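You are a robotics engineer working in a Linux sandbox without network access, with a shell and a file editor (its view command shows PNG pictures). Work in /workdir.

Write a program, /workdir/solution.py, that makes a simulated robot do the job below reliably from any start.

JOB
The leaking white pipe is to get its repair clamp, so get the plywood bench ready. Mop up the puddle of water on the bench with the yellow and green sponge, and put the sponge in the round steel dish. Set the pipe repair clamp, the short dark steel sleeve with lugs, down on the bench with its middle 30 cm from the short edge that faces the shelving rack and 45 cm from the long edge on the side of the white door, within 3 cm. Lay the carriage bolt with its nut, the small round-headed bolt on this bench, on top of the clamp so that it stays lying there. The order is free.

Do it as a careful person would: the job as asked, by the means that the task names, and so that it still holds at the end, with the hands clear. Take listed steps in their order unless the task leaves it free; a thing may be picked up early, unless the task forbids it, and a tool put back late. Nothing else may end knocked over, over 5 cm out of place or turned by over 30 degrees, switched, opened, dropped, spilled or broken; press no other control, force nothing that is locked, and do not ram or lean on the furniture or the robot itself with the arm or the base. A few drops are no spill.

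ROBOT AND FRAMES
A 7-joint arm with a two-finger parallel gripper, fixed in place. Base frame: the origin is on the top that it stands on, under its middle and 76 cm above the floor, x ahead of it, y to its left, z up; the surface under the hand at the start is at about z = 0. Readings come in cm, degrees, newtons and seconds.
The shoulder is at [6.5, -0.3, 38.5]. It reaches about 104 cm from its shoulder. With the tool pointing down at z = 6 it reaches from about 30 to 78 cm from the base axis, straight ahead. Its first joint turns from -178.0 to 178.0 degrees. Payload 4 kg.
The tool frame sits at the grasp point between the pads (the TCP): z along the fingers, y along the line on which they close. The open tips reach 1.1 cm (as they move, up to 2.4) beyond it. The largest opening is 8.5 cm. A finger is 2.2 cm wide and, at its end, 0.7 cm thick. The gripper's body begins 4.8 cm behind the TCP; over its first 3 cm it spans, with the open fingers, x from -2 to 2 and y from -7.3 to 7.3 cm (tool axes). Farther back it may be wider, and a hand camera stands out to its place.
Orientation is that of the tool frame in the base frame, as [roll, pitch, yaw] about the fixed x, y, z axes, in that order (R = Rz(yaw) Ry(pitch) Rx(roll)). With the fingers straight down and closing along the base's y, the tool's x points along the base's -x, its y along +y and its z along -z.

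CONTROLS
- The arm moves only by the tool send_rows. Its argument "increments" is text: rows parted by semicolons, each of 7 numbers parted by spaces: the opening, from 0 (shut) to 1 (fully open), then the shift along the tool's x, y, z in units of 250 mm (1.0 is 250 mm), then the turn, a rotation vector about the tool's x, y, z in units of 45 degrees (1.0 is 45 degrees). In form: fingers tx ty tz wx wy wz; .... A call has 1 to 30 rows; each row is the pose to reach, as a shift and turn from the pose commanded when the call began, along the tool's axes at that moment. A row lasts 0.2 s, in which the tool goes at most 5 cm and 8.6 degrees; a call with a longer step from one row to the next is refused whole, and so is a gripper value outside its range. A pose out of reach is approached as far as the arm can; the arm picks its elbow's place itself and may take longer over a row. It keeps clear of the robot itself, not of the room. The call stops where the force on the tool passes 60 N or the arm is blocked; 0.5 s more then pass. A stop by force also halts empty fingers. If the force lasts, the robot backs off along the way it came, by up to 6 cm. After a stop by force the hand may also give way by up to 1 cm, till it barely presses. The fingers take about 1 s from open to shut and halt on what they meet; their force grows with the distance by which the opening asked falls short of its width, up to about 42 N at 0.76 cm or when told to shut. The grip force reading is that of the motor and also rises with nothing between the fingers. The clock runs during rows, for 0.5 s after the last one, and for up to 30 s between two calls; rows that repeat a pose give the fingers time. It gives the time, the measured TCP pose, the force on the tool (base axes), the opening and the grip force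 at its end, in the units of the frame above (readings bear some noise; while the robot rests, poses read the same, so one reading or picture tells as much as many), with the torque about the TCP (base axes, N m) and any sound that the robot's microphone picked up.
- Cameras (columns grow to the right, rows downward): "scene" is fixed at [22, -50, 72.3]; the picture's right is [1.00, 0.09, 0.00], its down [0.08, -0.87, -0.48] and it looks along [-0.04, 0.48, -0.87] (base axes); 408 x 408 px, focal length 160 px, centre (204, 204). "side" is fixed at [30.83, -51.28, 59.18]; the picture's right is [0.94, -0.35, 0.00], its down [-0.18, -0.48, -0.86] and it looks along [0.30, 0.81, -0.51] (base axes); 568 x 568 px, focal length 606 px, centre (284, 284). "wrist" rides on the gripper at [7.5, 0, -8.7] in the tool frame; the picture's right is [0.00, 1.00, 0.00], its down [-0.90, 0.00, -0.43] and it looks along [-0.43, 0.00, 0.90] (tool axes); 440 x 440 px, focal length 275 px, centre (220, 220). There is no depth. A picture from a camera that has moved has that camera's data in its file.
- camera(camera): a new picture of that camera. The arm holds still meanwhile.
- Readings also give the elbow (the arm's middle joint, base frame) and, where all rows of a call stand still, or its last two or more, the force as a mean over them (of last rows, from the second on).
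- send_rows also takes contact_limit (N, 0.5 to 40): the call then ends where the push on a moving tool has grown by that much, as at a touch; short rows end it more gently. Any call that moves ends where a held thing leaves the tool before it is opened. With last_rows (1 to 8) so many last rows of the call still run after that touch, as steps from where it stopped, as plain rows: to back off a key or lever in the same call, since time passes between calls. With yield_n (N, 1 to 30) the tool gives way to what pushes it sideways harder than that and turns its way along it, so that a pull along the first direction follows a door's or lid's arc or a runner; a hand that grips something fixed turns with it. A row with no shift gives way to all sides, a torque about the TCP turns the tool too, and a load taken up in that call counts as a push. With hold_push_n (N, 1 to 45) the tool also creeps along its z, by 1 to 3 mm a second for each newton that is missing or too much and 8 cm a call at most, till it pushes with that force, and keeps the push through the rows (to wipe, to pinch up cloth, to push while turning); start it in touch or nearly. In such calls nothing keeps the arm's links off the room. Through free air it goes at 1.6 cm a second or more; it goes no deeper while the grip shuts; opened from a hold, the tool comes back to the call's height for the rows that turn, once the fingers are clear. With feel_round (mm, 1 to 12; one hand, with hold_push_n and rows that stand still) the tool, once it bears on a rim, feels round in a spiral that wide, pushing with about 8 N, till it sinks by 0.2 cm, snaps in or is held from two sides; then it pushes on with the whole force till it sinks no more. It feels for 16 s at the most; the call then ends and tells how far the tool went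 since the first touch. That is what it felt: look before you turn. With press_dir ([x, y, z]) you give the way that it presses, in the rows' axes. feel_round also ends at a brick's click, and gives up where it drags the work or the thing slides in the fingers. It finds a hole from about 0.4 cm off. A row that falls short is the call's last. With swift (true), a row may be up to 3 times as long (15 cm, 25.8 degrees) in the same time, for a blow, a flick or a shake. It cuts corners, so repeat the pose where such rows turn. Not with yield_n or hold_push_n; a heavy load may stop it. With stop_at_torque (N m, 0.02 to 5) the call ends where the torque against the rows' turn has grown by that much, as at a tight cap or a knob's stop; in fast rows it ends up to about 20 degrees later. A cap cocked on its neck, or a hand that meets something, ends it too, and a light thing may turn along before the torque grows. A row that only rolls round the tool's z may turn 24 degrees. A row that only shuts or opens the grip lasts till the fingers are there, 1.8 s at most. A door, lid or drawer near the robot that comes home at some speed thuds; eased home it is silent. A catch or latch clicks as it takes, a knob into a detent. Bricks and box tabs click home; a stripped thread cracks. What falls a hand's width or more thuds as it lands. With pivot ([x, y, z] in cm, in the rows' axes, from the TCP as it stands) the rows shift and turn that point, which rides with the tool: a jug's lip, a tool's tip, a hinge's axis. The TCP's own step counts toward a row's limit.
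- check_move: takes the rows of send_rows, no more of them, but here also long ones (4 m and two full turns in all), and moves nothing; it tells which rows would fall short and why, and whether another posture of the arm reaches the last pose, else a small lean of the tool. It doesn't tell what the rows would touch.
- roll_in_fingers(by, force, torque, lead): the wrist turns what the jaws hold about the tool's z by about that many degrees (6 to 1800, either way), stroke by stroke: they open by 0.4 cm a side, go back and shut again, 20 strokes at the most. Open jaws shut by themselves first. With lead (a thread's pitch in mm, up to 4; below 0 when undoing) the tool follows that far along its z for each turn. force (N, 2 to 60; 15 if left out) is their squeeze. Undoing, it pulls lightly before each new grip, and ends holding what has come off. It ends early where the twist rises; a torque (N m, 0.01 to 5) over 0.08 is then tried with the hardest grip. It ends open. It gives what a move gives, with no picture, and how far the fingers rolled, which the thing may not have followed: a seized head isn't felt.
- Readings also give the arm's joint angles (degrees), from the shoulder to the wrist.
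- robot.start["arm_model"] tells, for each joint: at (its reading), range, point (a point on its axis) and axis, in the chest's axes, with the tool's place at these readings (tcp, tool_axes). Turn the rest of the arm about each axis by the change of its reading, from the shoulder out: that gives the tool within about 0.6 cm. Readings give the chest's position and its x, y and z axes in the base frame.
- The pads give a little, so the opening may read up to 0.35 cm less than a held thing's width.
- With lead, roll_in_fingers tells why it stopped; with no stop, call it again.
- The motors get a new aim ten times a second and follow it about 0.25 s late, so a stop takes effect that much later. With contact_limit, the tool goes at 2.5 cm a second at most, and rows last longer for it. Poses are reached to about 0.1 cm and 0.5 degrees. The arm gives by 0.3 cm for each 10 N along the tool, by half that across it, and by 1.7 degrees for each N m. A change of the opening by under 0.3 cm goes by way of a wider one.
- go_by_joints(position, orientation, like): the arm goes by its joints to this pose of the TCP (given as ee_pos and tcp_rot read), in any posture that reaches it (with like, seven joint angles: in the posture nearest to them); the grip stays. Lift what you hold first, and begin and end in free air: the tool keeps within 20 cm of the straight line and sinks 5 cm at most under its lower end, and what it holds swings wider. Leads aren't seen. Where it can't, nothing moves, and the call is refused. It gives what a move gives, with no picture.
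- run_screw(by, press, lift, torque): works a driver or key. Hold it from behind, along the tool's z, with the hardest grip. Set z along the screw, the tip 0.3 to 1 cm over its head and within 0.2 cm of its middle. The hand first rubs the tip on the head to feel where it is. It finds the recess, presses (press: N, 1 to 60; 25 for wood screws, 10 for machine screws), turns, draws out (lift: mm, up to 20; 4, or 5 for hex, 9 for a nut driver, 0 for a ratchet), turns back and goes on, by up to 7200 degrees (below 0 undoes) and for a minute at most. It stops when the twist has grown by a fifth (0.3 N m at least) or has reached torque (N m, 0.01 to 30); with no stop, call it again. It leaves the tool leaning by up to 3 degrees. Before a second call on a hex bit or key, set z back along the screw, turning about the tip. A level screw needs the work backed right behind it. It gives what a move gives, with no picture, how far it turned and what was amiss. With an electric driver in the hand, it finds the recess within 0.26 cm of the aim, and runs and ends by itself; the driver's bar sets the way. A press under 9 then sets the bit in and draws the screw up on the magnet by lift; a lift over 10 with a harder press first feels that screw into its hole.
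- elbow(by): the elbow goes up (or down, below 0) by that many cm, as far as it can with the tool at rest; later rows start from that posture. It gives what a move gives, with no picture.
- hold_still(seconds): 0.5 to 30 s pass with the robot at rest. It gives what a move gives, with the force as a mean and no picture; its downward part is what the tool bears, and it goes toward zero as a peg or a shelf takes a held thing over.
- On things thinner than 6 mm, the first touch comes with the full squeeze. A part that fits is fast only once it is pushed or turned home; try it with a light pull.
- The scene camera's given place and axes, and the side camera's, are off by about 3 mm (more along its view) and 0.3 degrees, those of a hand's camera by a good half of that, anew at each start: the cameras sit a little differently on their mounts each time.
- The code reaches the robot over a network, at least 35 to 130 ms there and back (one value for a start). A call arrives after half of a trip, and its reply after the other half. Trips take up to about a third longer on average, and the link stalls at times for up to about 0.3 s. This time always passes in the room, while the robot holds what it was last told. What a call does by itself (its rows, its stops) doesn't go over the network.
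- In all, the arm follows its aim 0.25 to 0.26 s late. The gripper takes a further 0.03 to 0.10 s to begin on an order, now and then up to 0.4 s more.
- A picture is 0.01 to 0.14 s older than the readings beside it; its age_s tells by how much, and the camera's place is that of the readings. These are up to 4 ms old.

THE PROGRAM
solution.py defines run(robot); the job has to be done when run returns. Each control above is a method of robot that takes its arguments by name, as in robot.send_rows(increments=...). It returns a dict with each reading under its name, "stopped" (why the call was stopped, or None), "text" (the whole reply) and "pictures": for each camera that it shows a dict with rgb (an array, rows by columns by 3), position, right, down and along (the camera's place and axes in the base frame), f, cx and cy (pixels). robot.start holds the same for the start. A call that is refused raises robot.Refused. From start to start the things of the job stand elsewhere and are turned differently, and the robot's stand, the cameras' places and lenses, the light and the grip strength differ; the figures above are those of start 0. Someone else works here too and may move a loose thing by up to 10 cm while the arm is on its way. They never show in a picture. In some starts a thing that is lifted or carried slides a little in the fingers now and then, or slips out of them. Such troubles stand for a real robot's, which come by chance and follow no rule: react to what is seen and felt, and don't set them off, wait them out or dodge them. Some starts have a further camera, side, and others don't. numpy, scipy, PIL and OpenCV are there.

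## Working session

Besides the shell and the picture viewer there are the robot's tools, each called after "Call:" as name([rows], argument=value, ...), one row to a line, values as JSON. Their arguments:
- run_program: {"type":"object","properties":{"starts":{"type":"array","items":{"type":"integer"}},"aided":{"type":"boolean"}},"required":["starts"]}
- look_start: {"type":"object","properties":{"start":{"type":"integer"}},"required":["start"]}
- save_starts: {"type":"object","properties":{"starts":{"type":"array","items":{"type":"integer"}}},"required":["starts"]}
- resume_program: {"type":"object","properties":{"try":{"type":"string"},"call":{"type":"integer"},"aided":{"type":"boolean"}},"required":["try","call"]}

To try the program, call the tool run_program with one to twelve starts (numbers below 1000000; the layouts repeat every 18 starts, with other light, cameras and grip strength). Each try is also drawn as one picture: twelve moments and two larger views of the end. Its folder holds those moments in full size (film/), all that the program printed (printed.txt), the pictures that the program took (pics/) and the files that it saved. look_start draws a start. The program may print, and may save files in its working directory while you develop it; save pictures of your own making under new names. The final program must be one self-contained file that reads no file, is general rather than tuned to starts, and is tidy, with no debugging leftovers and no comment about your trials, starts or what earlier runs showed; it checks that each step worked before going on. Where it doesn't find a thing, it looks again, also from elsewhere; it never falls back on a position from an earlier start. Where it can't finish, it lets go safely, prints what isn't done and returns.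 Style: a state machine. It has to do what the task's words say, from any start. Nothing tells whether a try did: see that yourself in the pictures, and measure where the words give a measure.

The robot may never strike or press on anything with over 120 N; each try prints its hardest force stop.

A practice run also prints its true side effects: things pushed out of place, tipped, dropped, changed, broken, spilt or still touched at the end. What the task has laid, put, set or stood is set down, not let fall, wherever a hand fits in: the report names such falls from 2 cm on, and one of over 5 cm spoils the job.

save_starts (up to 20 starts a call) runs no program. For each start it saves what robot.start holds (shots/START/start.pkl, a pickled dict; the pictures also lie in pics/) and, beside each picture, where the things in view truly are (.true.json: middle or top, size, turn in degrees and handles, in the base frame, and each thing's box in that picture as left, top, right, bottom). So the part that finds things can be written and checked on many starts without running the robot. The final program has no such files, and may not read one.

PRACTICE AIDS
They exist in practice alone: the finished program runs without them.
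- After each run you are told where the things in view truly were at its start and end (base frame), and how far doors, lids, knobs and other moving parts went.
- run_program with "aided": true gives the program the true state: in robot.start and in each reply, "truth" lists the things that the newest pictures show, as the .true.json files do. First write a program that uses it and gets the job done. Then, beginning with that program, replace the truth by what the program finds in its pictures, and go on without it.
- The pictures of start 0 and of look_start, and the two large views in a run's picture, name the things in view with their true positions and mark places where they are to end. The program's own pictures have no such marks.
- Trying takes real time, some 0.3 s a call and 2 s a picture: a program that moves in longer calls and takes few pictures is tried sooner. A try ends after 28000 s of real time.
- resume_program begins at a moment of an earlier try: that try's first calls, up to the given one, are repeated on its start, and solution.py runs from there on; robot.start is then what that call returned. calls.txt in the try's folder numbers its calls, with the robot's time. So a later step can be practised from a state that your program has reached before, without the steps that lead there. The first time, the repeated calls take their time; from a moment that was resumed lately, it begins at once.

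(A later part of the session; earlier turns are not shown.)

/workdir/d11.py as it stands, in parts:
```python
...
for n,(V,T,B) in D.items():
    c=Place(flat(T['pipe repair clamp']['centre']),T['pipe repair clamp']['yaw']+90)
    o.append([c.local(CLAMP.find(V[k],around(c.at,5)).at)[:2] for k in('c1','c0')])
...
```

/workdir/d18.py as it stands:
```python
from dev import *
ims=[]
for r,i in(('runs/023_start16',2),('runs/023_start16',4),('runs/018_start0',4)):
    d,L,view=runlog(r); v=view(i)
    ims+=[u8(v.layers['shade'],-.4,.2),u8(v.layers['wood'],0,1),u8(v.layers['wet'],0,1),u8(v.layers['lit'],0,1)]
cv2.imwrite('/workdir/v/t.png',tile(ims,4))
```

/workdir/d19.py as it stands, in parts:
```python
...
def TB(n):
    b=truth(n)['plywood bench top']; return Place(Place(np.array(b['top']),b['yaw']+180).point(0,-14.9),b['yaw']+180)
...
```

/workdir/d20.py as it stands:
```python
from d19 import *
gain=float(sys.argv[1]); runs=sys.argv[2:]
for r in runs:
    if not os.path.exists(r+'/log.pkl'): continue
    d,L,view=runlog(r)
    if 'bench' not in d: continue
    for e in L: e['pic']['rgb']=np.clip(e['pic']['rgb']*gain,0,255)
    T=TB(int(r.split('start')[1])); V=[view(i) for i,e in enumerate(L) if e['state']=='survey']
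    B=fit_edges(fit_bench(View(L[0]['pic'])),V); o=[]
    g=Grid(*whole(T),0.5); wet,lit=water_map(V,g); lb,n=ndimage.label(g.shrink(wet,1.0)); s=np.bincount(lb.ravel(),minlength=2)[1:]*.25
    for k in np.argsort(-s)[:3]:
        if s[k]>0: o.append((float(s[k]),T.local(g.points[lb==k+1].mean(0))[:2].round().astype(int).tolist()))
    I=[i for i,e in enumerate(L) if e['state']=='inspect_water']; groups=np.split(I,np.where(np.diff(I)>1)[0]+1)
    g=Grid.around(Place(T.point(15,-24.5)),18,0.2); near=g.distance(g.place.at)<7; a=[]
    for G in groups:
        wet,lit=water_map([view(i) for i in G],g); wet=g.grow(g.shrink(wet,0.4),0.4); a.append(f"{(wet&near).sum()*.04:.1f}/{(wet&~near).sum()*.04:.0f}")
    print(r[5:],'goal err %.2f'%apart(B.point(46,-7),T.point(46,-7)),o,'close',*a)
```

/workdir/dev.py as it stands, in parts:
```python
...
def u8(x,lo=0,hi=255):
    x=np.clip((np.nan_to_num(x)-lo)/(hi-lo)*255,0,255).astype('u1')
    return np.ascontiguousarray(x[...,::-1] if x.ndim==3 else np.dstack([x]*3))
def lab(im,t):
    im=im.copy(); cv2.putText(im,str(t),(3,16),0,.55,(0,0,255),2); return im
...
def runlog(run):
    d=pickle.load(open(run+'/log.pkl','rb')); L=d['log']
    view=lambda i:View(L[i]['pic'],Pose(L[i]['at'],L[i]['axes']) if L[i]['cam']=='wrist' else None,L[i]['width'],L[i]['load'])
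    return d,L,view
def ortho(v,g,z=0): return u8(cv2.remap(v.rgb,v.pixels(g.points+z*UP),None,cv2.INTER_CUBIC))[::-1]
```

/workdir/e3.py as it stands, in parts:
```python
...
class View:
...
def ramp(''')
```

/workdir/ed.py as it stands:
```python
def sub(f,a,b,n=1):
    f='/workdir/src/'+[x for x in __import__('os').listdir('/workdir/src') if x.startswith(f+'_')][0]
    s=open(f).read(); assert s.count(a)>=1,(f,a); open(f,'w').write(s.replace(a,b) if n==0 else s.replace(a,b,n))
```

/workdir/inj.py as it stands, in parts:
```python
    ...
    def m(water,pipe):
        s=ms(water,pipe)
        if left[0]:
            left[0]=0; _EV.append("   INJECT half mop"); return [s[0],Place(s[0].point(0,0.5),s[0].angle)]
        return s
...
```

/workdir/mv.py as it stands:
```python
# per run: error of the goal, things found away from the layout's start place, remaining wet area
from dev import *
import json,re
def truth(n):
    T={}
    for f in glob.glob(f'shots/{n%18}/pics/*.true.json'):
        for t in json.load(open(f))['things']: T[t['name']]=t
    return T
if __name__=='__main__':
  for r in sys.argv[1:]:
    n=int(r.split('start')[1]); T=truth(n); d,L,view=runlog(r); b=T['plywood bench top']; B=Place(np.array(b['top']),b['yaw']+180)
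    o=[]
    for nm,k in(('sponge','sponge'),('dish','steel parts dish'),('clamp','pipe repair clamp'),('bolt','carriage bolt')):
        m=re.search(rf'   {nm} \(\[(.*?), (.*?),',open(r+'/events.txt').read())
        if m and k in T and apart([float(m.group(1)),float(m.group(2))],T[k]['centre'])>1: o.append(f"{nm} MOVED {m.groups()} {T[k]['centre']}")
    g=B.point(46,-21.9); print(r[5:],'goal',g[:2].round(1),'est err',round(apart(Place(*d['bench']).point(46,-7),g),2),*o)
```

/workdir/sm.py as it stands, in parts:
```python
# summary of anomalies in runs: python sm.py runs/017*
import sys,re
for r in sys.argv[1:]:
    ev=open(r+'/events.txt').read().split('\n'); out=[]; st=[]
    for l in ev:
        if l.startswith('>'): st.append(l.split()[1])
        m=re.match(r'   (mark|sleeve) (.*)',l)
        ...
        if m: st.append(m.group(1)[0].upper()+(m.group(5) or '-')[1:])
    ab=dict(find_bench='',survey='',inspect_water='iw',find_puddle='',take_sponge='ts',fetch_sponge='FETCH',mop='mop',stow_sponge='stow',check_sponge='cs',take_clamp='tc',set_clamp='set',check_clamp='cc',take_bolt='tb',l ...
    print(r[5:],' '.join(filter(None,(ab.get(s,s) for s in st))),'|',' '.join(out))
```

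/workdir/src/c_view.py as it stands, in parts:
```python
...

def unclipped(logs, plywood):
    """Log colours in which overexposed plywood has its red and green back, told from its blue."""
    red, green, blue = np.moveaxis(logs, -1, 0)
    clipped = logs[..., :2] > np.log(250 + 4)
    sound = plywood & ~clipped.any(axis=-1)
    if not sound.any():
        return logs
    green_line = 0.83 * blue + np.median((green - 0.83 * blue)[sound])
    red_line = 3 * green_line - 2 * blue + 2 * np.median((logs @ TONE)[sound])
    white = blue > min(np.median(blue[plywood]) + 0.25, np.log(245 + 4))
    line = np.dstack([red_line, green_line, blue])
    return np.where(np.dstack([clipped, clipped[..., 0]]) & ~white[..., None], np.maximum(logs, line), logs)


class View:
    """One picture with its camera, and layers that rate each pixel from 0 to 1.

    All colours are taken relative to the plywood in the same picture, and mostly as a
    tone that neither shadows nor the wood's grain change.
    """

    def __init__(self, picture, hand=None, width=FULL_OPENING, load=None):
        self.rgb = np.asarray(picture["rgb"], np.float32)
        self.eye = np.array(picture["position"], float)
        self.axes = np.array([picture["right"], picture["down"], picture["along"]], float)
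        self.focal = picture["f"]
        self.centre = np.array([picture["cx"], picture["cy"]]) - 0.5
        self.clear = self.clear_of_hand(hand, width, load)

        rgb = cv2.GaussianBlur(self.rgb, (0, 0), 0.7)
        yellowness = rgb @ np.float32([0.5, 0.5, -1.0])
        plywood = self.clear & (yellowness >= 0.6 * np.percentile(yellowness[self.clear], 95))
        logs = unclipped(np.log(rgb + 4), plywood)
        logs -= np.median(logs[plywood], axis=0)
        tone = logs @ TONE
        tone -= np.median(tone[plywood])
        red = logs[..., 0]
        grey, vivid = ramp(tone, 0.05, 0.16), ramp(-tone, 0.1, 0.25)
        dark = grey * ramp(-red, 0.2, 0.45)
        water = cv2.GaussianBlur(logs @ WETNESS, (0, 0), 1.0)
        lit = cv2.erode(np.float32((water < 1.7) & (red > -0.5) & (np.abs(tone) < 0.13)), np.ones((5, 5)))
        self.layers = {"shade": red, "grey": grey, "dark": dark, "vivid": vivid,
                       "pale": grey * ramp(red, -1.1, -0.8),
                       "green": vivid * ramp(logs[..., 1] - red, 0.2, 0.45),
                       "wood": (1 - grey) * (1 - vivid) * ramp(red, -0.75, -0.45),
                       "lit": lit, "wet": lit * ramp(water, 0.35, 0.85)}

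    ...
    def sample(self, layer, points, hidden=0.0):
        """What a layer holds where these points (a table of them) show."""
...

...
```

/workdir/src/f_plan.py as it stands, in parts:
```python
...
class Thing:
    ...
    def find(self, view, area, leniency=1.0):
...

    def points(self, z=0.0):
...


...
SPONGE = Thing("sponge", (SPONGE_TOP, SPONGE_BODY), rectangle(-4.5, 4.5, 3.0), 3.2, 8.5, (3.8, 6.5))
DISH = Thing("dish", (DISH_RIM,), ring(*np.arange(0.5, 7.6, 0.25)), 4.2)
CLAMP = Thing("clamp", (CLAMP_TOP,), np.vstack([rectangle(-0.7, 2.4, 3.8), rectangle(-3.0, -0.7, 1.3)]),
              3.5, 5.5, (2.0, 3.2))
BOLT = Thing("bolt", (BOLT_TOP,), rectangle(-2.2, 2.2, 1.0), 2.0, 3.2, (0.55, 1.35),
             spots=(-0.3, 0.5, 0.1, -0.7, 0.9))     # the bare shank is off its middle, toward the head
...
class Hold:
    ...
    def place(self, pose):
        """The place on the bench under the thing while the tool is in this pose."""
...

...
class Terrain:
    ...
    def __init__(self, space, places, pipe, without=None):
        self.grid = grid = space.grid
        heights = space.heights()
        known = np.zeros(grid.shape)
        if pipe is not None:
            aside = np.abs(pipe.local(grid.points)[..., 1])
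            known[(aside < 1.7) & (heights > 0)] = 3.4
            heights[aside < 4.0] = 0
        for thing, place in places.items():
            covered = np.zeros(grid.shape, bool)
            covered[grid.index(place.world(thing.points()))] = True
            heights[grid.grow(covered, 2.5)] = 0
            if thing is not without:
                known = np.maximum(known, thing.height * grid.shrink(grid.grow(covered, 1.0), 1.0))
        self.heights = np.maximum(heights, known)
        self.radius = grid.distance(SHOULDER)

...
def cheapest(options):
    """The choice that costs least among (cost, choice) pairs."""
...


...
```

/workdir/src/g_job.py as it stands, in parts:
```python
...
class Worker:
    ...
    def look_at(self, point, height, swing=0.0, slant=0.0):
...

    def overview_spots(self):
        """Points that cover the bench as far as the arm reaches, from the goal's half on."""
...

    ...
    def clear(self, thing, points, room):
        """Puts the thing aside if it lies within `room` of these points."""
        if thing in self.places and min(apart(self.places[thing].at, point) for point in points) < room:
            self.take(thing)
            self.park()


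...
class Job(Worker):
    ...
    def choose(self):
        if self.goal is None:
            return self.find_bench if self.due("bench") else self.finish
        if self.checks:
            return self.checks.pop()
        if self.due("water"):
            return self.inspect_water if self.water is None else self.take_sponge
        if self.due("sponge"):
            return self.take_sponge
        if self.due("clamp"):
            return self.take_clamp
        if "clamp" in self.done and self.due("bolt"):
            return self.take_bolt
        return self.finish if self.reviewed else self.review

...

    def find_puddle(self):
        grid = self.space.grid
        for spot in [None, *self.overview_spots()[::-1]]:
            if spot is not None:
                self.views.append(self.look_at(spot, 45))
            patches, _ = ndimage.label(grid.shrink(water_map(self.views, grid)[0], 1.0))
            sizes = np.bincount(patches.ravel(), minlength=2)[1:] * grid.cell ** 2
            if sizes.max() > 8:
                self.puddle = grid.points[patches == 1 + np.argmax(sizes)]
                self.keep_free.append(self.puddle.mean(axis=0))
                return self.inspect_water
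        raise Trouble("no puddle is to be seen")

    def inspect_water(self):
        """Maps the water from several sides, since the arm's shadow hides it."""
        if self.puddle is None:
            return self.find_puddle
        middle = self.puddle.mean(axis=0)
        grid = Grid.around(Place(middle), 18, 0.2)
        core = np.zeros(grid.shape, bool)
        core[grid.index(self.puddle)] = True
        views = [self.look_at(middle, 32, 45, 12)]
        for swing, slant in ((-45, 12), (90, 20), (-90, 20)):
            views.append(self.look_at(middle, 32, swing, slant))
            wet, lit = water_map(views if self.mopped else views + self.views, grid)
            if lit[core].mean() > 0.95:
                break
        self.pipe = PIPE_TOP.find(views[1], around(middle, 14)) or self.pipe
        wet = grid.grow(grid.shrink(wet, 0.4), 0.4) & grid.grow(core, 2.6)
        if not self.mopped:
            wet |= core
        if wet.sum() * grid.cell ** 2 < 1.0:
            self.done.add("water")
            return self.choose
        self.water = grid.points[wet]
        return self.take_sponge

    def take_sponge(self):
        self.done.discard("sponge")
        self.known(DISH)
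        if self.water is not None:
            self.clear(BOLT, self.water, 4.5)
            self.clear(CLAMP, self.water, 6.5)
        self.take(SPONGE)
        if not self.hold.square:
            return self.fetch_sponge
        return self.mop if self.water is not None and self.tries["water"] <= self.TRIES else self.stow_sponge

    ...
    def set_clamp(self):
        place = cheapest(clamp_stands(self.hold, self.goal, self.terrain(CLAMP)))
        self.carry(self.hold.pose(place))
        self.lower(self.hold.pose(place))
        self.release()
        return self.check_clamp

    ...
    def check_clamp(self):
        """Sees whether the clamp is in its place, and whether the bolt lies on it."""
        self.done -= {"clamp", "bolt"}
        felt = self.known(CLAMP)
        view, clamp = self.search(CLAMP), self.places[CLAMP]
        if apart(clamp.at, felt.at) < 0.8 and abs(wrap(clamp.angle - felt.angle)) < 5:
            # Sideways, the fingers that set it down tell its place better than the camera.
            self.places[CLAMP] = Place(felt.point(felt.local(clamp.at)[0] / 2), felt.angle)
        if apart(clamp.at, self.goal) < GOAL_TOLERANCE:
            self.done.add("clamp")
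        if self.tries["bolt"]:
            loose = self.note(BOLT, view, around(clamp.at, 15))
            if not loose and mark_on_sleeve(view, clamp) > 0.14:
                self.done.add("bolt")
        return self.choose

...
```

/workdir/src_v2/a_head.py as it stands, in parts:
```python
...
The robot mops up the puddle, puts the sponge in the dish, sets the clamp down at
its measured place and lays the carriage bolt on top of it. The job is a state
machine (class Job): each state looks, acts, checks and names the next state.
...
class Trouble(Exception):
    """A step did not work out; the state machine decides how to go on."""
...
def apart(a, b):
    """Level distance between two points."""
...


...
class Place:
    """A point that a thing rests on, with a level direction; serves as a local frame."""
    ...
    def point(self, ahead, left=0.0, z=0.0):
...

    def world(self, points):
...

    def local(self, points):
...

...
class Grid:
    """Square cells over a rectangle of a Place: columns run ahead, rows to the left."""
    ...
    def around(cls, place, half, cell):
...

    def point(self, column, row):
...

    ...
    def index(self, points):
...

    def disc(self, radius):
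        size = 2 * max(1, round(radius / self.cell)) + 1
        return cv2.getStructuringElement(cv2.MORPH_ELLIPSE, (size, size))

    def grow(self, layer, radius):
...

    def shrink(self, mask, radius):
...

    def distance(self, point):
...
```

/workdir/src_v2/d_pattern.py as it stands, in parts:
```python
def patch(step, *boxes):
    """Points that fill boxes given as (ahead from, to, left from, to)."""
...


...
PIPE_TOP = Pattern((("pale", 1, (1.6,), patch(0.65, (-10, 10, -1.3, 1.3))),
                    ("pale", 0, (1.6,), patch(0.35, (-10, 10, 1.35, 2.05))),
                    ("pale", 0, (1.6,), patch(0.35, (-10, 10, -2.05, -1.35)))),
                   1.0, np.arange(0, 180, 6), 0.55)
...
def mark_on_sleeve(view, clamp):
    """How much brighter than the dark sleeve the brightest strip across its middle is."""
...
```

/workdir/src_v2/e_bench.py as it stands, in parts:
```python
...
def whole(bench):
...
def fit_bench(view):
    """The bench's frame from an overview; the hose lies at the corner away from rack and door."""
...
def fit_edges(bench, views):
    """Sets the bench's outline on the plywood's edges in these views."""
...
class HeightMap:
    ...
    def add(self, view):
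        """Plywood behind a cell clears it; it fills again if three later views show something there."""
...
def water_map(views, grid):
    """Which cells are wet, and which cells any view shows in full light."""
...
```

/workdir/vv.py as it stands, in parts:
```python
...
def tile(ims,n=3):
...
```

View /workdir/v/t.png

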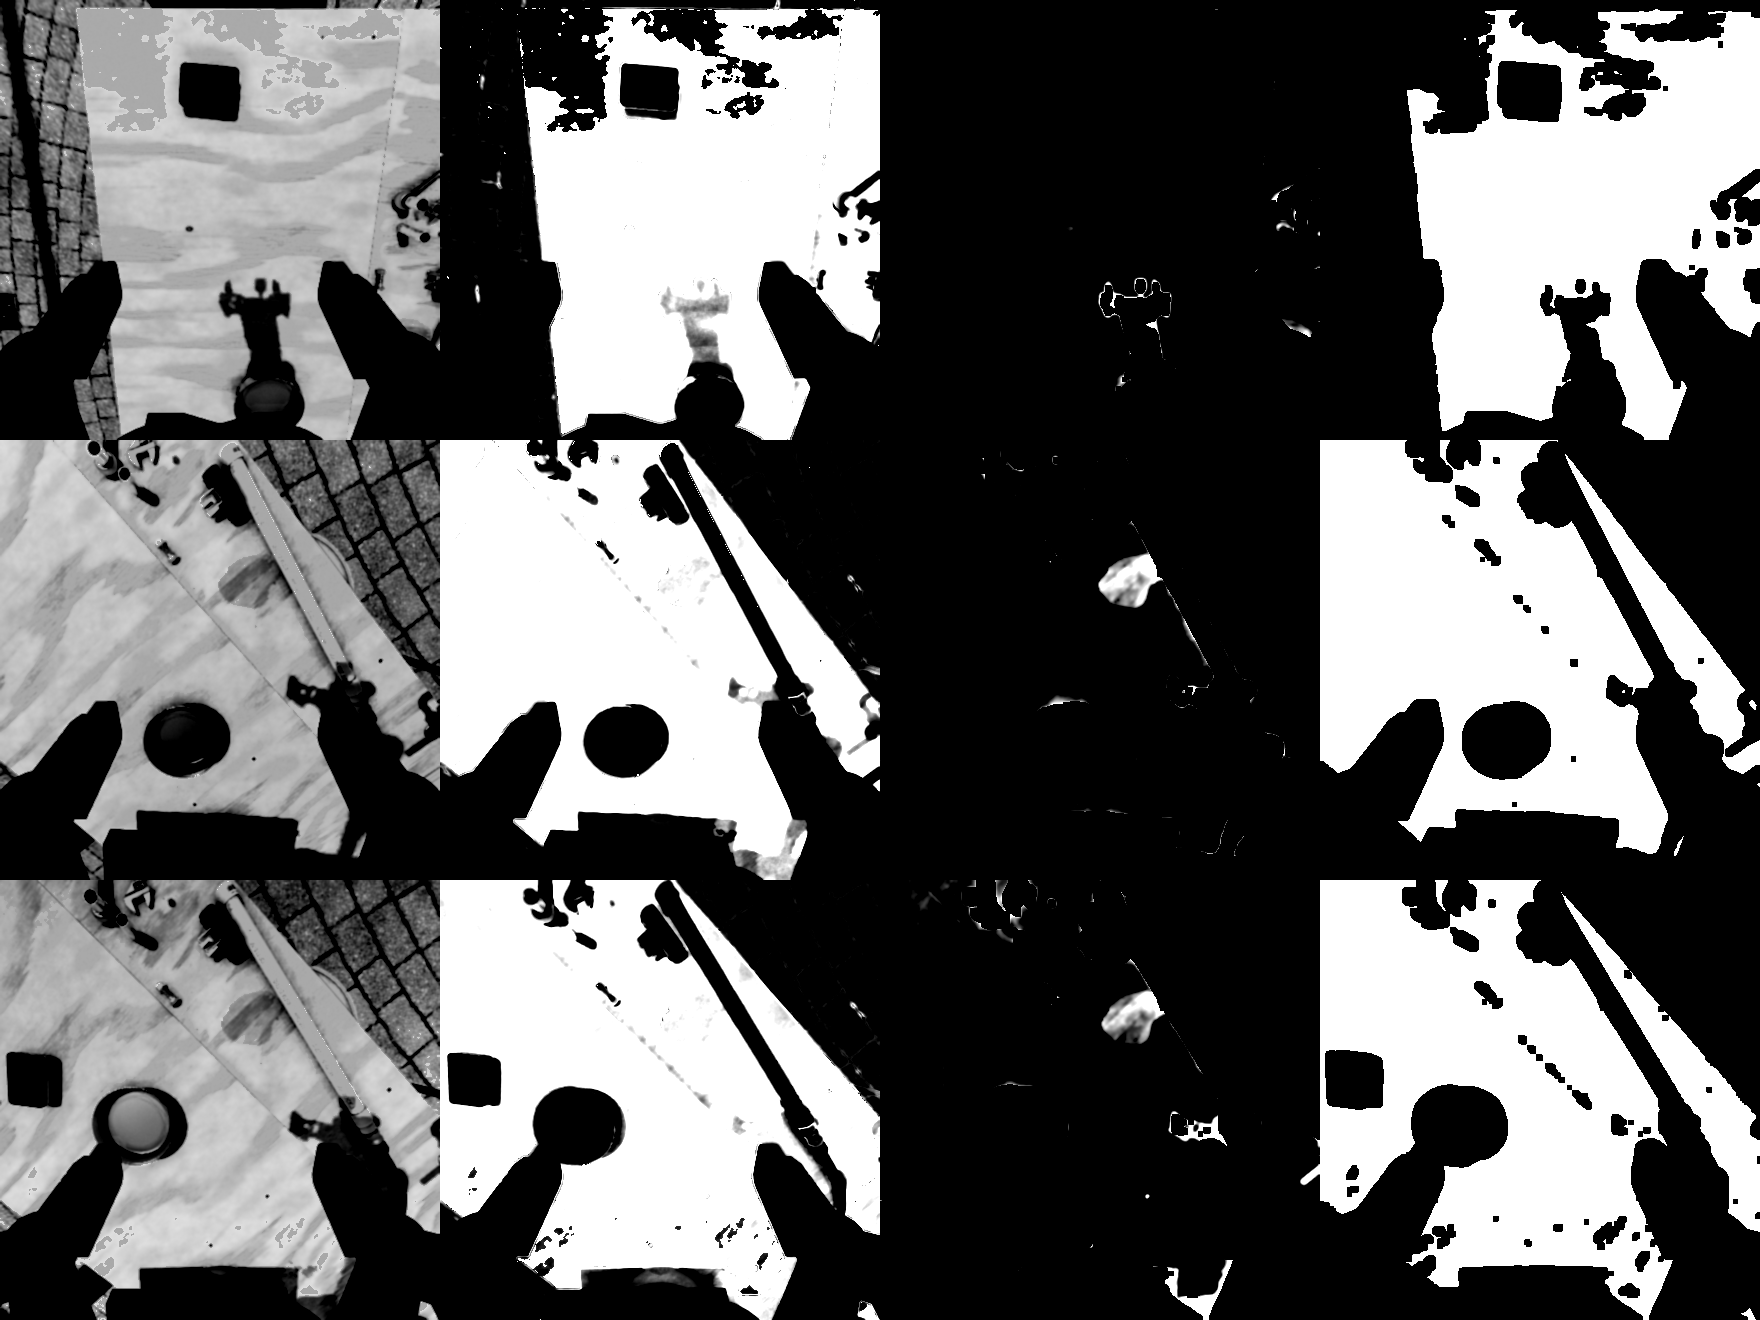

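```bash
cd /workdir && python - <<'E'
from ed import sub
s=open('src/c_view.py').read(); a=s.index('def unclipped'); b=s.index('class View')
sub('c',s[a:b],'''def unclipped(logs, plywood):
    """Log colours in which overexposed plywood has its red and green back, told from its blue."""
    _, green, blue = np.moveaxis(logs, -1, 0)
    clipped = logs > np.log(CLIPPED + 4)
    sound = plywood & ~clipped.any(axis=-1)
    if not sound.any():
        return logs
    green_line = 0.83 * blue + np.median((green - 0.83 * blue)[plywood & ~clipped[..., 1]])
    red_line = 3 * green_line - 2 * blue + 2 * np.median((logs @ TONE)[sound])
    white = clipped[..., 2] | (blue > np.median(blue[plywood]) + 0.3)
    restored = np.maximum(logs, np.dstack([red_line, green_line, blue]))
    return np.where(clipped & ~white[..., None], restored, logs)


''')
sub('c','''        plywood = self.clear & (yellowness >= 0.6 * np.percentile(yellowness[self.clear], 95))
''','''        washed_out = ((rgb > CLIPPED) == [True, True, False]).all(axis=-1)
        plywood = self.clear & (washed_out | (yellowness >= 0.6 * np.percentile(yellowness[self.clear], 95)))
''')
sub('c','''TONE = ''','''CLIPPED = 250                           # brighter channels may have been cut off
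TONE = ''')
E
python d20.py 1 runs/018_start0 runs/023*;  python d20.py 1.06 runs/018_start0 runs/023*; python d18.py
```

```text
018_start0 goal err 0.52 [(34.5, [15, -25])] close 0.0/17 0.0/5
023_start121 goal err 0.18 [(41.75, [15, -24])] close 75.8/3 47.5/2 1.9/4
023_start129 goal err 0.37 [(40.25, [15, -25])] close 75.1/0 46.2/0 0.0/0
023_start13 goal err 0.37 [(43.5, [15, -25])] close 76.0/1 46.8/3 0.0/2
023_start138 goal err 0.27 [(40.0, [15, -25])] close 72.6/0 40.1/0 0.0/0
023_start16 goal err 1.03 [(37.25, [15, -25])] close 66.5/0 44.9/0 0.0/2
023_start198 goal err 0.57 [(43.0, [15, -25])] close 74.6/2 44.6/0 0.0/1
018_start0 goal err 0.49 [(9.5, [16, -26]), (0.25, [-37, 3])] close 0.0/13 0.0/1
023_start121 goal err 0.20 [(41.5, [15, -24])] close 73.2/1 43.8/0 0.0/0
023_start129 goal err 0.42 [(22.75, [15, -26]), (0.25, [12, -25])] close 72.0/0 42.1/0 0.0/0
023_start13 goal err 0.40 [(42.5, [15, -25])] close 75.8/1 45.6/2 0.0/1
023_start138 goal err 0.31 [(20.25, [15, -26]), (0.25, [12, -26])] close 53.3/0 34.2/0 0.0/0
023_start16 goal err 4.25 [(21.5, [15, -26]), (0.25, [12, -24])] close 49.0/0 34.1/0 0.0/2
023_start198 goal err 0.51 [(41.75, [15, -25])] close 74.8/0 39.7/0 0.0/0
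```

View /workdir/v/t.png

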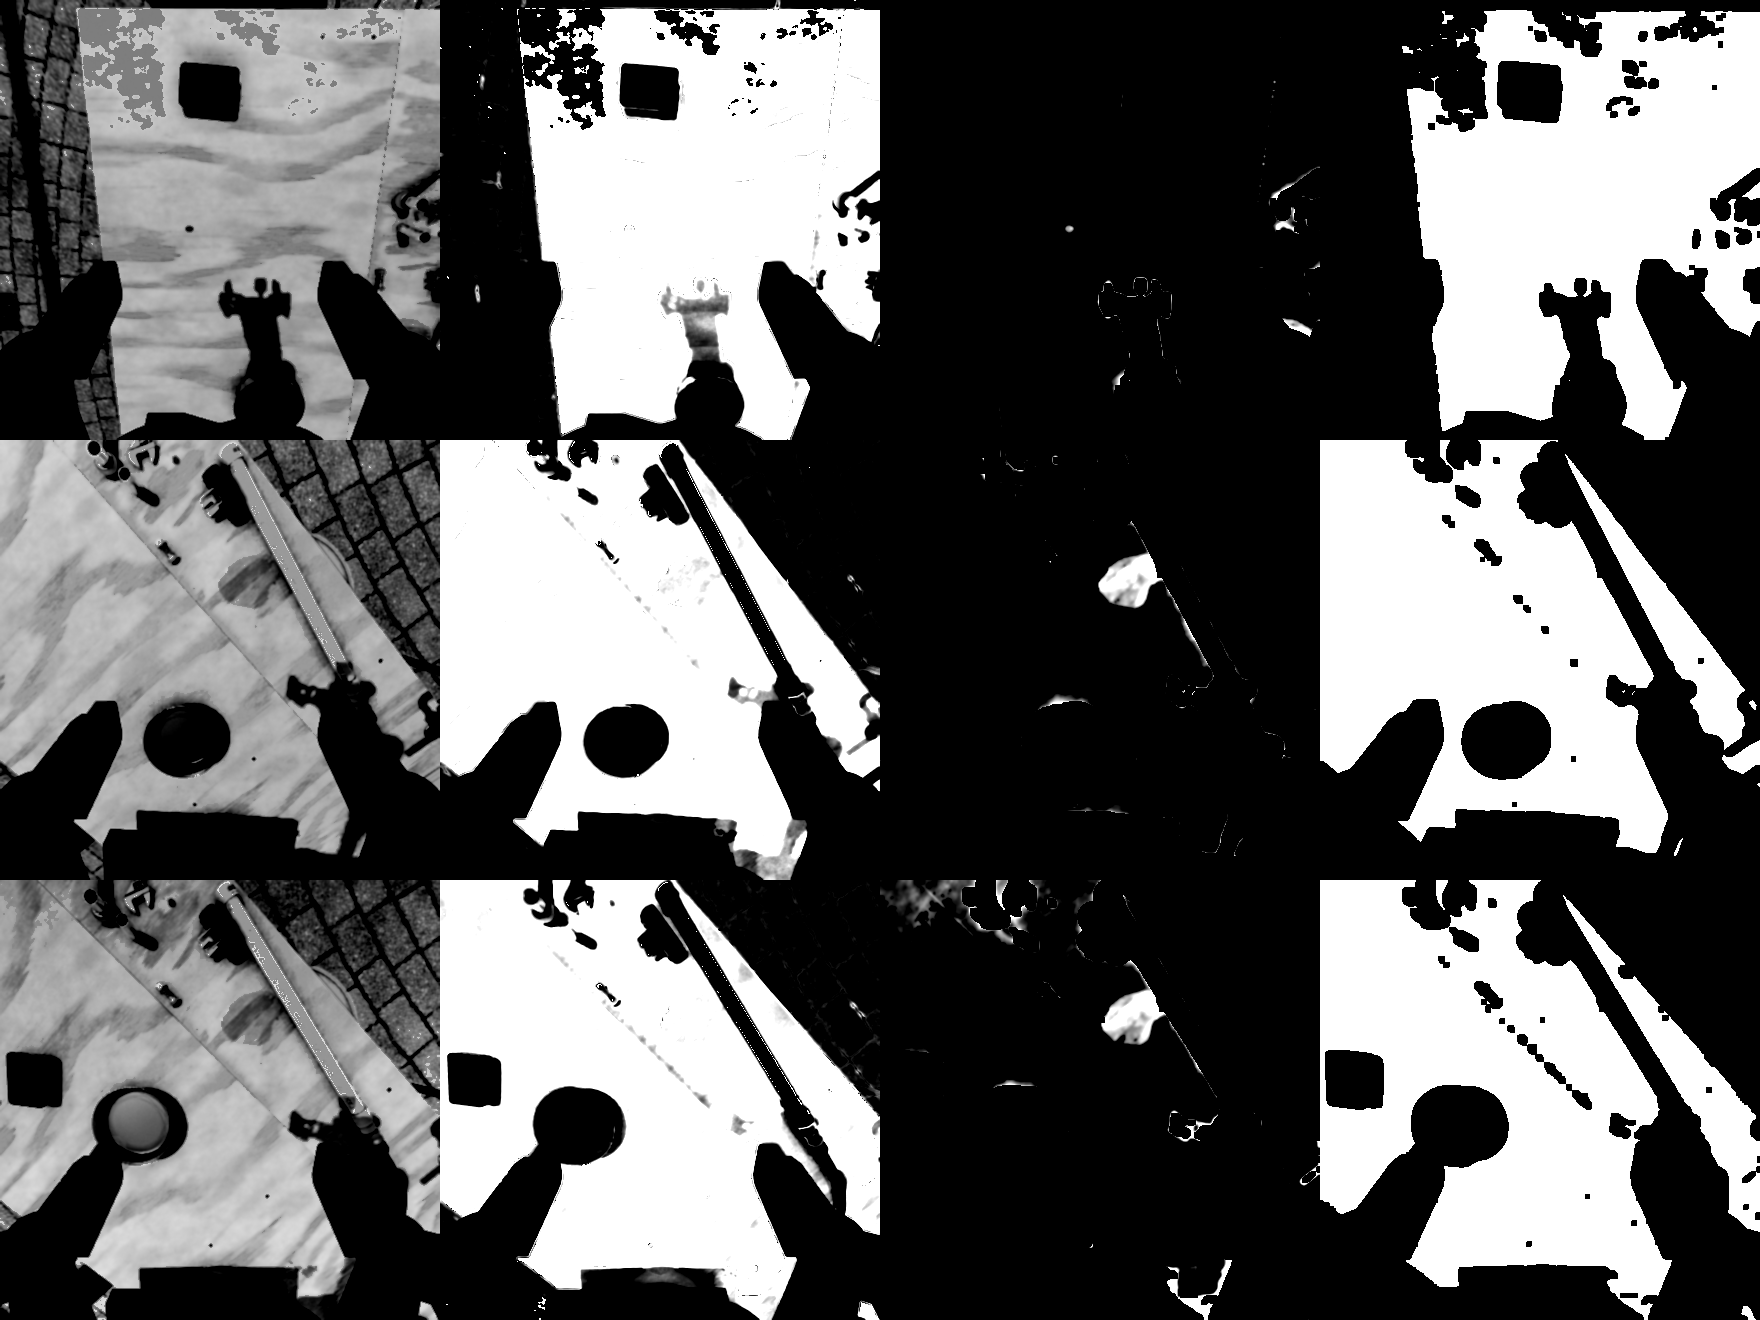

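```bash
cd /workdir && python - <<'E'
from ed import sub
sub('c','''        self.layers = {"shade": red, "grey": grey, "dark": dark, "vivid": vivid,
                       "pale": grey * ramp(red, -1.1, -0.8),
                       "green": vivid * ramp(logs[..., 1] - red, 0.2, 0.45),
                       "wood": (1 - grey) * (1 - vivid) * ramp(red, -0.75, -0.45),
                       "lit": lit, "wet": lit * ramp(water, 0.35, 0.85)}
''','''        wood = (1 - grey) * (1 - vivid) * ramp(red, -0.75, -0.45)
        self.layers = {"shade": red, "grey": grey, "dark": dark, "vivid": vivid,
                       "pale": grey * ramp(red, -1.1, -0.8),
                       "green": vivid * ramp(logs[..., 1] - red, 0.2, 0.45),
                       "wood": wood, "top": np.maximum(wood, (rgb[..., :2] > CLIPPED).all(axis=-1)),
                       "lit": lit, "wet": lit * ramp(water, 0.35, 0.85)}
''')
sub('e','view.sample("wood", inner, 0.0) - view.sample("wood", outer, 1.0)','view.sample("top", inner, 0.0) - view.sample("top", outer, 1.0)')
E
python d20.py 1 runs/018_start0 runs/023_start16;  python d20.py 1.06 runs/018_start0 runs/023_start16; cat > d21.py <<'E'
from d19 import *
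ims=[]
for r,k in (('runs/023_start121',2),('runs/017_start287',1),('runs/023_start16',0)):
    d,L,view=runlog(r); T=TB(int(r.split('start')[1]))
    I=[i for i,e in enumerate(L) if e['state']=='inspect_water']; G=np.split(I,np.where(np.diff(I)>1)[0]+1)[k]
    g=Grid.around(Place(T.point(15,-24.5),T.angle),14,0.1)
    for i in G[:2]: v=view(i); ims+=[lab(ortho(v,g),r[-3:]),u8(v.sample('wet',g.points),0,1)[::-1]]
    w,l=water_map([view(i) for i in G],g); ims.append(u8(w*1.+l*.3,0,1.3)[::-1])
cv2.imwrite('v/t.png',tile(ims,5))
E
python d21.py
```

```text
018_start0 goal err 0.52 [(34.5, [15, -25])] close 0.0/17 0.0/5
023_start16 goal err 0.07 [(37.25, [15, -25])] close 66.5/0 44.9/0 0.0/2
018_start0 goal err 0.46 [(9.5, [16, -26]), (0.25, [-37, 3])] close 0.0/13 0.0/1
023_start16 goal err 0.09 [(21.5, [15, -26]), (0.25, [12, -24])] close 49.0/0 34.1/0 0.0/2
```

View /workdir/v/t.png

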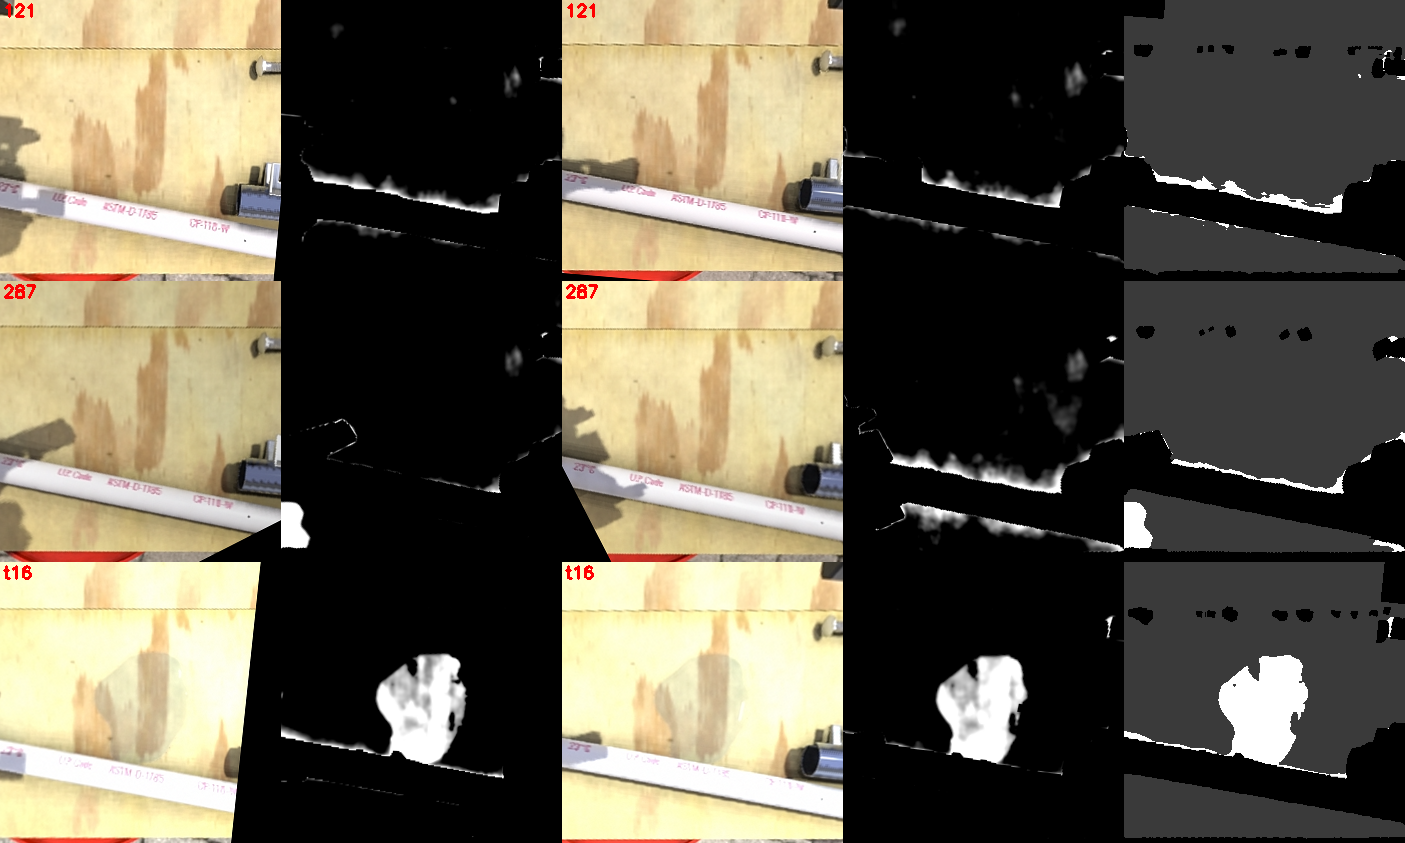

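```bash
cd /workdir && python - <<'E'
from ed import sub
s=open('src/g_job.py').read(); a=s.index('    def find_puddle'); b=s.index('    def take_sponge')
sub('g',s[a:b],'''    def find_puddle(self):
        """Picks a large wet patch, the nearer to the leaking pipe the better."""
        grid = self.space.grid
        for spot in [None, *self.overview_spots()[::-1]]:
            if spot is not None:
                self.views.append(self.look_at(spot, 45))
            labels, count = ndimage.label(grid.shrink(water_map(self.views, grid)[0], 1.0))
            patches = [labels == label for label in range(1, count + 1)]
            patches = [grid.points[patch] for patch in patches if grid.area(patch) > 4]
            if patches:
                aside = [abs(self.pipe.local(patch.mean(axis=0))[1]) if self.pipe else 0 for patch in patches]
                self.puddle = cheapest(((10 + far) / len(patch), patch) for far, patch in zip(aside, patches))
                return self.map_puddle
        raise Trouble("no puddle is to be seen")

    def look_at_puddle(self):
        """Looks from several sides, since the arm's shadow hides water; gives the views and a grid there."""
        middle = self.puddle.mean(axis=0)
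        grid = Grid.around(Place(middle), 18, 0.2)
        views = [self.look_at(middle, 32, 45, 12)]
        for swing, slant in ((-45, 12), (90, 20), (-90, 20)):
            views.append(self.look_at(middle, 32, swing, slant))
            if water_map(views, grid)[1][grid.index(self.puddle)].mean() > 0.95:
                break
        self.pipe = PIPE_TOP.find(views[1], around(middle, 14)) or self.pipe
        return views, grid

    def map_puddle(self):
        views, grid = self.look_at_puddle()
        self.views += views
        wet, core = water_map(views, grid)[0], grid.mask(self.puddle)
        if wet[core].mean() < 0.4:
            return self.choose
        inner = grid.shrink(wet, 1.0)
        core |= ndimage.binary_propagation(core & inner, mask=inner)
        self.puddle, self.water = grid.points[core], grid.points[grid.grow(core, 1.0)]
        self.keep_free.append(self.puddle.mean(axis=0))
        return self.take_sponge

    def check_water(self):
        """Looks for what is left of the puddle; the fringes of shadows do not count."""
        views, grid = self.look_at_puddle()
        wet, lit = water_map(views, grid)
        wet &= grid.shrink(lit, 0.4) & grid.grow(grid.mask(self.puddle), 3.0)
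        wet = grid.grow(grid.shrink(wet, 0.4), 0.4)
        if grid.area(wet) < 1.0:
            self.done.add("water")
            return self.choose
        self.water = grid.points[wet]
        return self.take_sponge

''')
sub('g','''            return self.inspect_water if self.water is None else self.take_sponge
''','''            if self.water is not None:
                return self.take_sponge
            return self.check_water if self.mopped else self.find_puddle
''')
sub('a','''    def disc(self''','''    def mask(self, points):
        mask = np.zeros(self.shape, bool)
        mask[self.index(points)] = True
        return mask

    def area(self, mask):
        return mask.sum() * self.cell ** 2

    def disc(self''')
sub('f','''            covered = np.zeros(grid.shape, bool)
            covered[grid.index(place.world(thing.points()))] = True
''','''            covered = grid.mask(place.world(thing.points()))
''')
sub('g','''        if thing in self.places and min(apart(self.places[thing].at, point) for point in points) < room:
''','''        if thing in self.places and np.linalg.norm(self.places[thing].local(points), axis=1).min() < room:
''')
E
sed -i "s/inspect_water='iw'/inspect_water='iw',map_puddle='mp',check_water='cw'/" sm.py
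cat > d22.py <<'E'
from d19 import *
# all detectors on logged views, with extra gain: compare with the places logged
exec(open('src/g_job.py').read())
gain=float(sys.argv[1])
for r in sys.argv[2:]:
    d,L,view=runlog(r); n=int(r.split('start')[1]); T=truth(n); TBn=TB(n)
    for e in L: e['pic']['rgb']=np.clip(e['pic']['rgb']*gain,0,255)
    V=[view(i) for i,e in enumerate(L) if e['state']=='survey']; B=fit_edges(fit_bench(View(L[0]['pic'])),V); o=['goal %.1f'%apart(B.point(46,-7),TBn.point(46,-7))]
    for t,k in((SPONGE,'sponge'),(DISH,'steel parts dish'),(CLAMP,'pipe repair clamp'),(BOLT,'carriage bolt'),(PIPE_TOP,None)):
        F=[p for p in (t.find(v,whole(B)) for v in V) if p]; p=max(F,key=lambda p:p.score,default=None)
        o.append('-' if p is None else f"{p.score:.2f}"+(f"/{apart(p.at,T[k]['centre']):.1f}" if k else f"/{TBn.local(p.at)[1]:.0f}"))
    I=[i for i,e in enumerate(L) if e['state'] in('inspect_water','map_puddle','check_water')]; G=np.split(I,np.where(np.diff(I)>1)[0]+1)
    g=Grid.around(Place(TBn.point(15,-24.5)),18,.2); core=g.distance(g.place.at)<4; o.append('|')
    for ii in G:
        wet,lit=water_map([view(i) for i in ii],g); wet&=g.shrink(lit,.4)&g.grow(core,3.); o.append('%.1f'%g.area(g.grow(g.shrink(wet,.4),.4)))
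    o.append('|')
    for st,t in(('take_clamp',CLAMP),('take_bolt',BOLT),('check_clamp',CLAMP)):
        i=[i for i,e in enumerate(L) if e['state']==st]
        if not i: continue
        i=i[-1]; q=Place(*L[i]['places'][t.name]); v=view(i); p=t.find(v,around(q.at,14)); o.append('-' if p is None else f"{p.score:.2f}/{apart(p.at,q.at):.1f}")
    if p: o.append('m%.2f'%mark_on_sleeve(v,p))
    print(r[5:],*o)
E
python d22.py 1 runs/018_start[035] runs/023* runs/017_start2[128][57]; python d22.py 1.06 runs/023_start1[36] runs/023_start138
```

```text
018_start0 goal 0.5 0.97/0.0 0.90/0.3 0.79/0.1 0.79/0.2 0.80/-31 | 0.0 0.0 | 0.58/0.6 0.80/0.3 0.81/0.0 m0.39
018_start3 goal 0.4 0.98/0.1 0.94/0.2 0.79/0.1 0.87/0.2 0.83/-32 | 71.4 44.2 0.0 | 0.82/0.0 0.94/0.1 0.86/0.1 m0.31
018_start5 goal 0.4 0.98/0.1 0.89/0.3 0.78/0.2 0.84/0.1 0.77/-32 | 73.0 0.0 | 0.82/0.1 0.76/0.3 0.84/0.2 m0.34
023_start121 goal 0.2 0.99/0.3 0.91/0.2 0.78/0.2 0.86/0.1 0.86/-31 | 71.8 44.4 0.0 | 0.93/0.2 0.91/0.2 0.85/0.1 m0.34
023_start129 goal 0.4 0.98/0.1 0.93/0.0 0.72/0.1 0.81/0.3 0.78/-33 | 71.7 43.7 0.0 | 0.84/0.2 0.88/0.1 0.82/0.0 m0.38
023_start13 goal 0.4 0.98/0.0 0.85/0.3 0.69/0.2 0.78/0.3 0.70/-31 | 72.4 43.2 0.0 | 0.82/0.3 0.82/0.3 0.77/0.2 m0.20
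023_start138 goal 0.4 0.98/0.1 0.86/0.1 0.67/0.3 0.79/0.5 0.76/-33 | 69.3 37.2 0.0 | 0.79/0.3 0.83/0.4 0.75/0.1 m0.25
023_start16 goal 0.1 0.96/0.2 0.85/0.1 0.69/0.6 0.81/0.3 0.76/-32 | 64.5 42.7 0.0 | 0.75/0.5 0.81/0.3 0.63/0.1 m0.25
023_start198 goal 0.4 0.98/0.5 0.90/0.2 0.75/0.4 0.83/0.5 0.79/-32 | 71.1 41.9 0.0 | 0.90/0.2 0.91/0.4 0.81/0.1 m0.33
017_start217 goal 0.5 0.98/0.1 0.93/0.4 0.79/0.1 0.85/0.3 0.78/-32 | 69.6 0.0 | 0.96/0.1 0.94/0.3 0.85/0.0 m0.33
017_start225 goal 0.5 0.98/0.2 0.90/0.2 0.74/0.2 0.84/0.5 0.73/-32 | 71.2 0.0 | 0.89/0.1 0.86/0.3 0.80/0.1 m0.33
017_start227 goal 0.3 0.98/0.0 0.91/0.1 0.78/0.2 0.84/0.4 0.74/-32 | 69.4 0.0 | 0.93/0.0 0.94/0.1 0.86/0.1 m0.34
017_start287 goal 0.5 0.97/0.2 0.83/0.2 0.79/0.1 0.87/0.3 0.85/-32 | 70.7 0.0 | 0.95/0.2 0.88/0.3 0.67/0.0 m0.39
023_start13 goal 0.4 0.97/0.1 0.85/0.3 0.69/0.2 0.76/0.1 0.70/-31 | 72.1 43.1 0.0 | 0.81/0.3 0.82/0.4 0.77/0.2 m0.20
023_start16 goal 0.1 0.98/0.1 0.88/0.1 0.72/0.5 0.79/23.2 0.79/-32 | 47.1 32.0 0.0 | 0.73/0.5 0.79/0.6 0.61/0.0 m0.25
023_start138 goal 0.4 0.96/0.2 0.84/0.1 0.70/0.3 0.82/0.3 0.79/-33 | 50.8 31.9 0.0 | 0.76/0.3 0.86/0.4 0.74/0.1 m0.26
```

```bash
cd /workdir && cat > d23.py <<'E'
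from d19 import *
ims=[];o=[]
for r in sorted(glob.glob('runs/01[78]*')+glob.glob('runs/023*')):
    d,L,view=runlog(r); I=[i for i,e in enumerate(L) if e['state']=='check_clamp']; m=[]
    for i in (I[0],I[-2],I[-1]):
        v=view(i); p=CLAMP.find(v,around(L[i]['places']['clamp'][0],10)); m.append(round(float(mark_on_sleeve(v,p)),2))
        if '023' in r: ims.append(lab(ortho(v,Grid.around(p,6,0.06),3.5),m[-1]))
    o.append((r[-3:],m))
print(o); cv2.imwrite('v/t.png',tile(ims,9))
E
python d23.py
```

```text
[('217', [0.0, 0.32, 0.34]), ('218', [0.01, 0.41, 0.4]), ('222', [0.0, 0.3, 0.3]), ('225', [0.01, 0.34, 0.33]), ('227', [0.0, 0.31, 0.34]), ('230', [0.01, 0.39, 0.41]), ('269', [0.04, 0.54, 0.52]), ('287', [0.03, 0.44, 0.43]), ('rt0', [0.0, 0.4, 0.39]), ('rt3', [0.0, 0.29, 0.31]), ('rt4', [0.0, 0.31, 0.3]), ('rt5', [0.0, 0.31, 0.35]), ('121', [0.0, 0.35, 0.34]), ('129', [0.0, 0.34, 0.38]), ('t13', [0.0, 0.28, 0.2]), ('138', [0.02, 0.29, 0.26]), ('t16', [0.0, 0.23, 0.25]), ('198', [0.0, 0.36, 0.34])]
```

View /workdir/v/t.png

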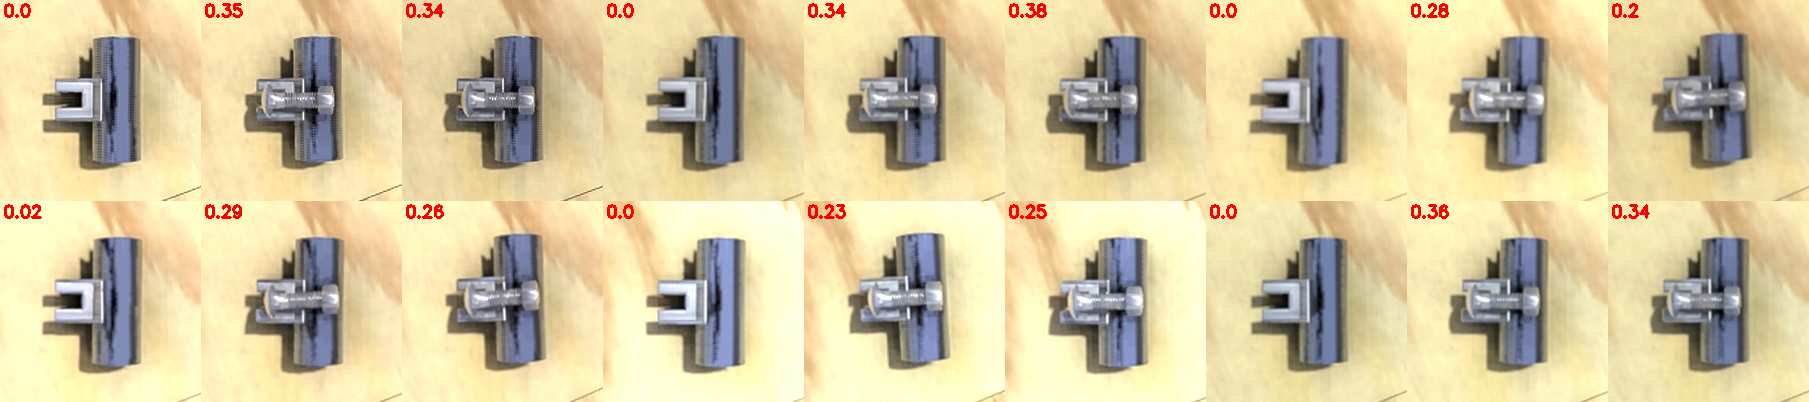

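```bash
cd /workdir && sed -i 's/mark_on_sleeve(view, clamp) > 0.14/mark_on_sleeve(view, clamp) > 0.11/' src/g_job.py && cat > d24.py <<'E'
from d19 import *
ims=[]
for r in sys.argv[1:]:
    d,L,view=runlog(r); n=int(r.split('start')[1]); T=truth(n); B=TB(n); o=[]
    for i,e in enumerate(L):
        if e['cam']!='wrist' or e['load'] is not None: continue
        v=view(i)
        for t,k in((CLAMP,'pipe repair clamp'),(BOLT,'carriage bolt'),(DISH,'steel parts dish'),(SPONGE,'sponge')):
            p=t.find(v,whole(B),0.8)
            ok=[T[k]['centre']]+[x['places'][t.name][0] for x in L[i:i+2] if t.name in x['places']]
            if p and min(apart(p.at,q) for q in ok)>2.5:
                o.append(f"{t.name}{i}:{p.score:.2f}@{B.local(p.at)[:2].round().astype(int).tolist()}")
                ims.append(lab(ortho(v,Grid.around(p,7,.07),1.3),f"{t.name} {p.score:.2f}"))
    print(r[5:],*o,flush=True)
cv2.imwrite('v/t.png',tile(ims[:36],9))
E
time python d24.py runs/023_start16 runs/023_start138 runs/023_start13 runs/018_start0 runs/017_start287 runs/017_start218 runs/017_start225 runs/016_start205
```

```text
023_start16 bolt2:0.55@[67, 0]
023_start138 clamp13:0.36@[-6, 10] bolt23:0.49@[44, -19] bolt26:0.50@[44, -19] bolt28:0.51@[44, -19]
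023_start13 bolt2:0.50@[44, -19] clamp13:0.38@[-10, 7] bolt20:0.49@[44, -19] bolt23:0.49@[44, -19] bolt25:0.52@[44, -19]
018_start0 bolt2:0.61@[19, 22] bolt7:0.61@[26, 27] sponge9:0.50@[4, 12] bolt16:0.65@[-3, 23] bolt19:0.51@[44, -19] clamp20:0.44@[36, -18] bolt25:0.51@[44, -19] bolt27:0.50@[44, -19] bolt28:0.59@[34, -8] bolt34:0.52@[44, -19] bolt36:0.50@[44, -19]
017_start287 bolt2:0.50@[44, -19]
017_start218 bolt2:0.52@[44, -19] bolt15:0.51@[44, -19] bolt18:0.50@[43, -19] bolt20:0.51@[43, -19]
017_start225 bolt2:0.52@[44, -19] bolt13:0.50@[44, -19] bolt15:0.52@[44, -19] bolt18:0.52@[44, -19] bolt20:0.51@[44, -19]
016_start205 bolt2:0.54@[44, -19] bolt14:0.50@[43, -19] bolt17:0.51@[44, -19] bolt19:0.49@[44, -19]
real	6m55.438s
user	6m33.933s
sys	0m2.221s
```

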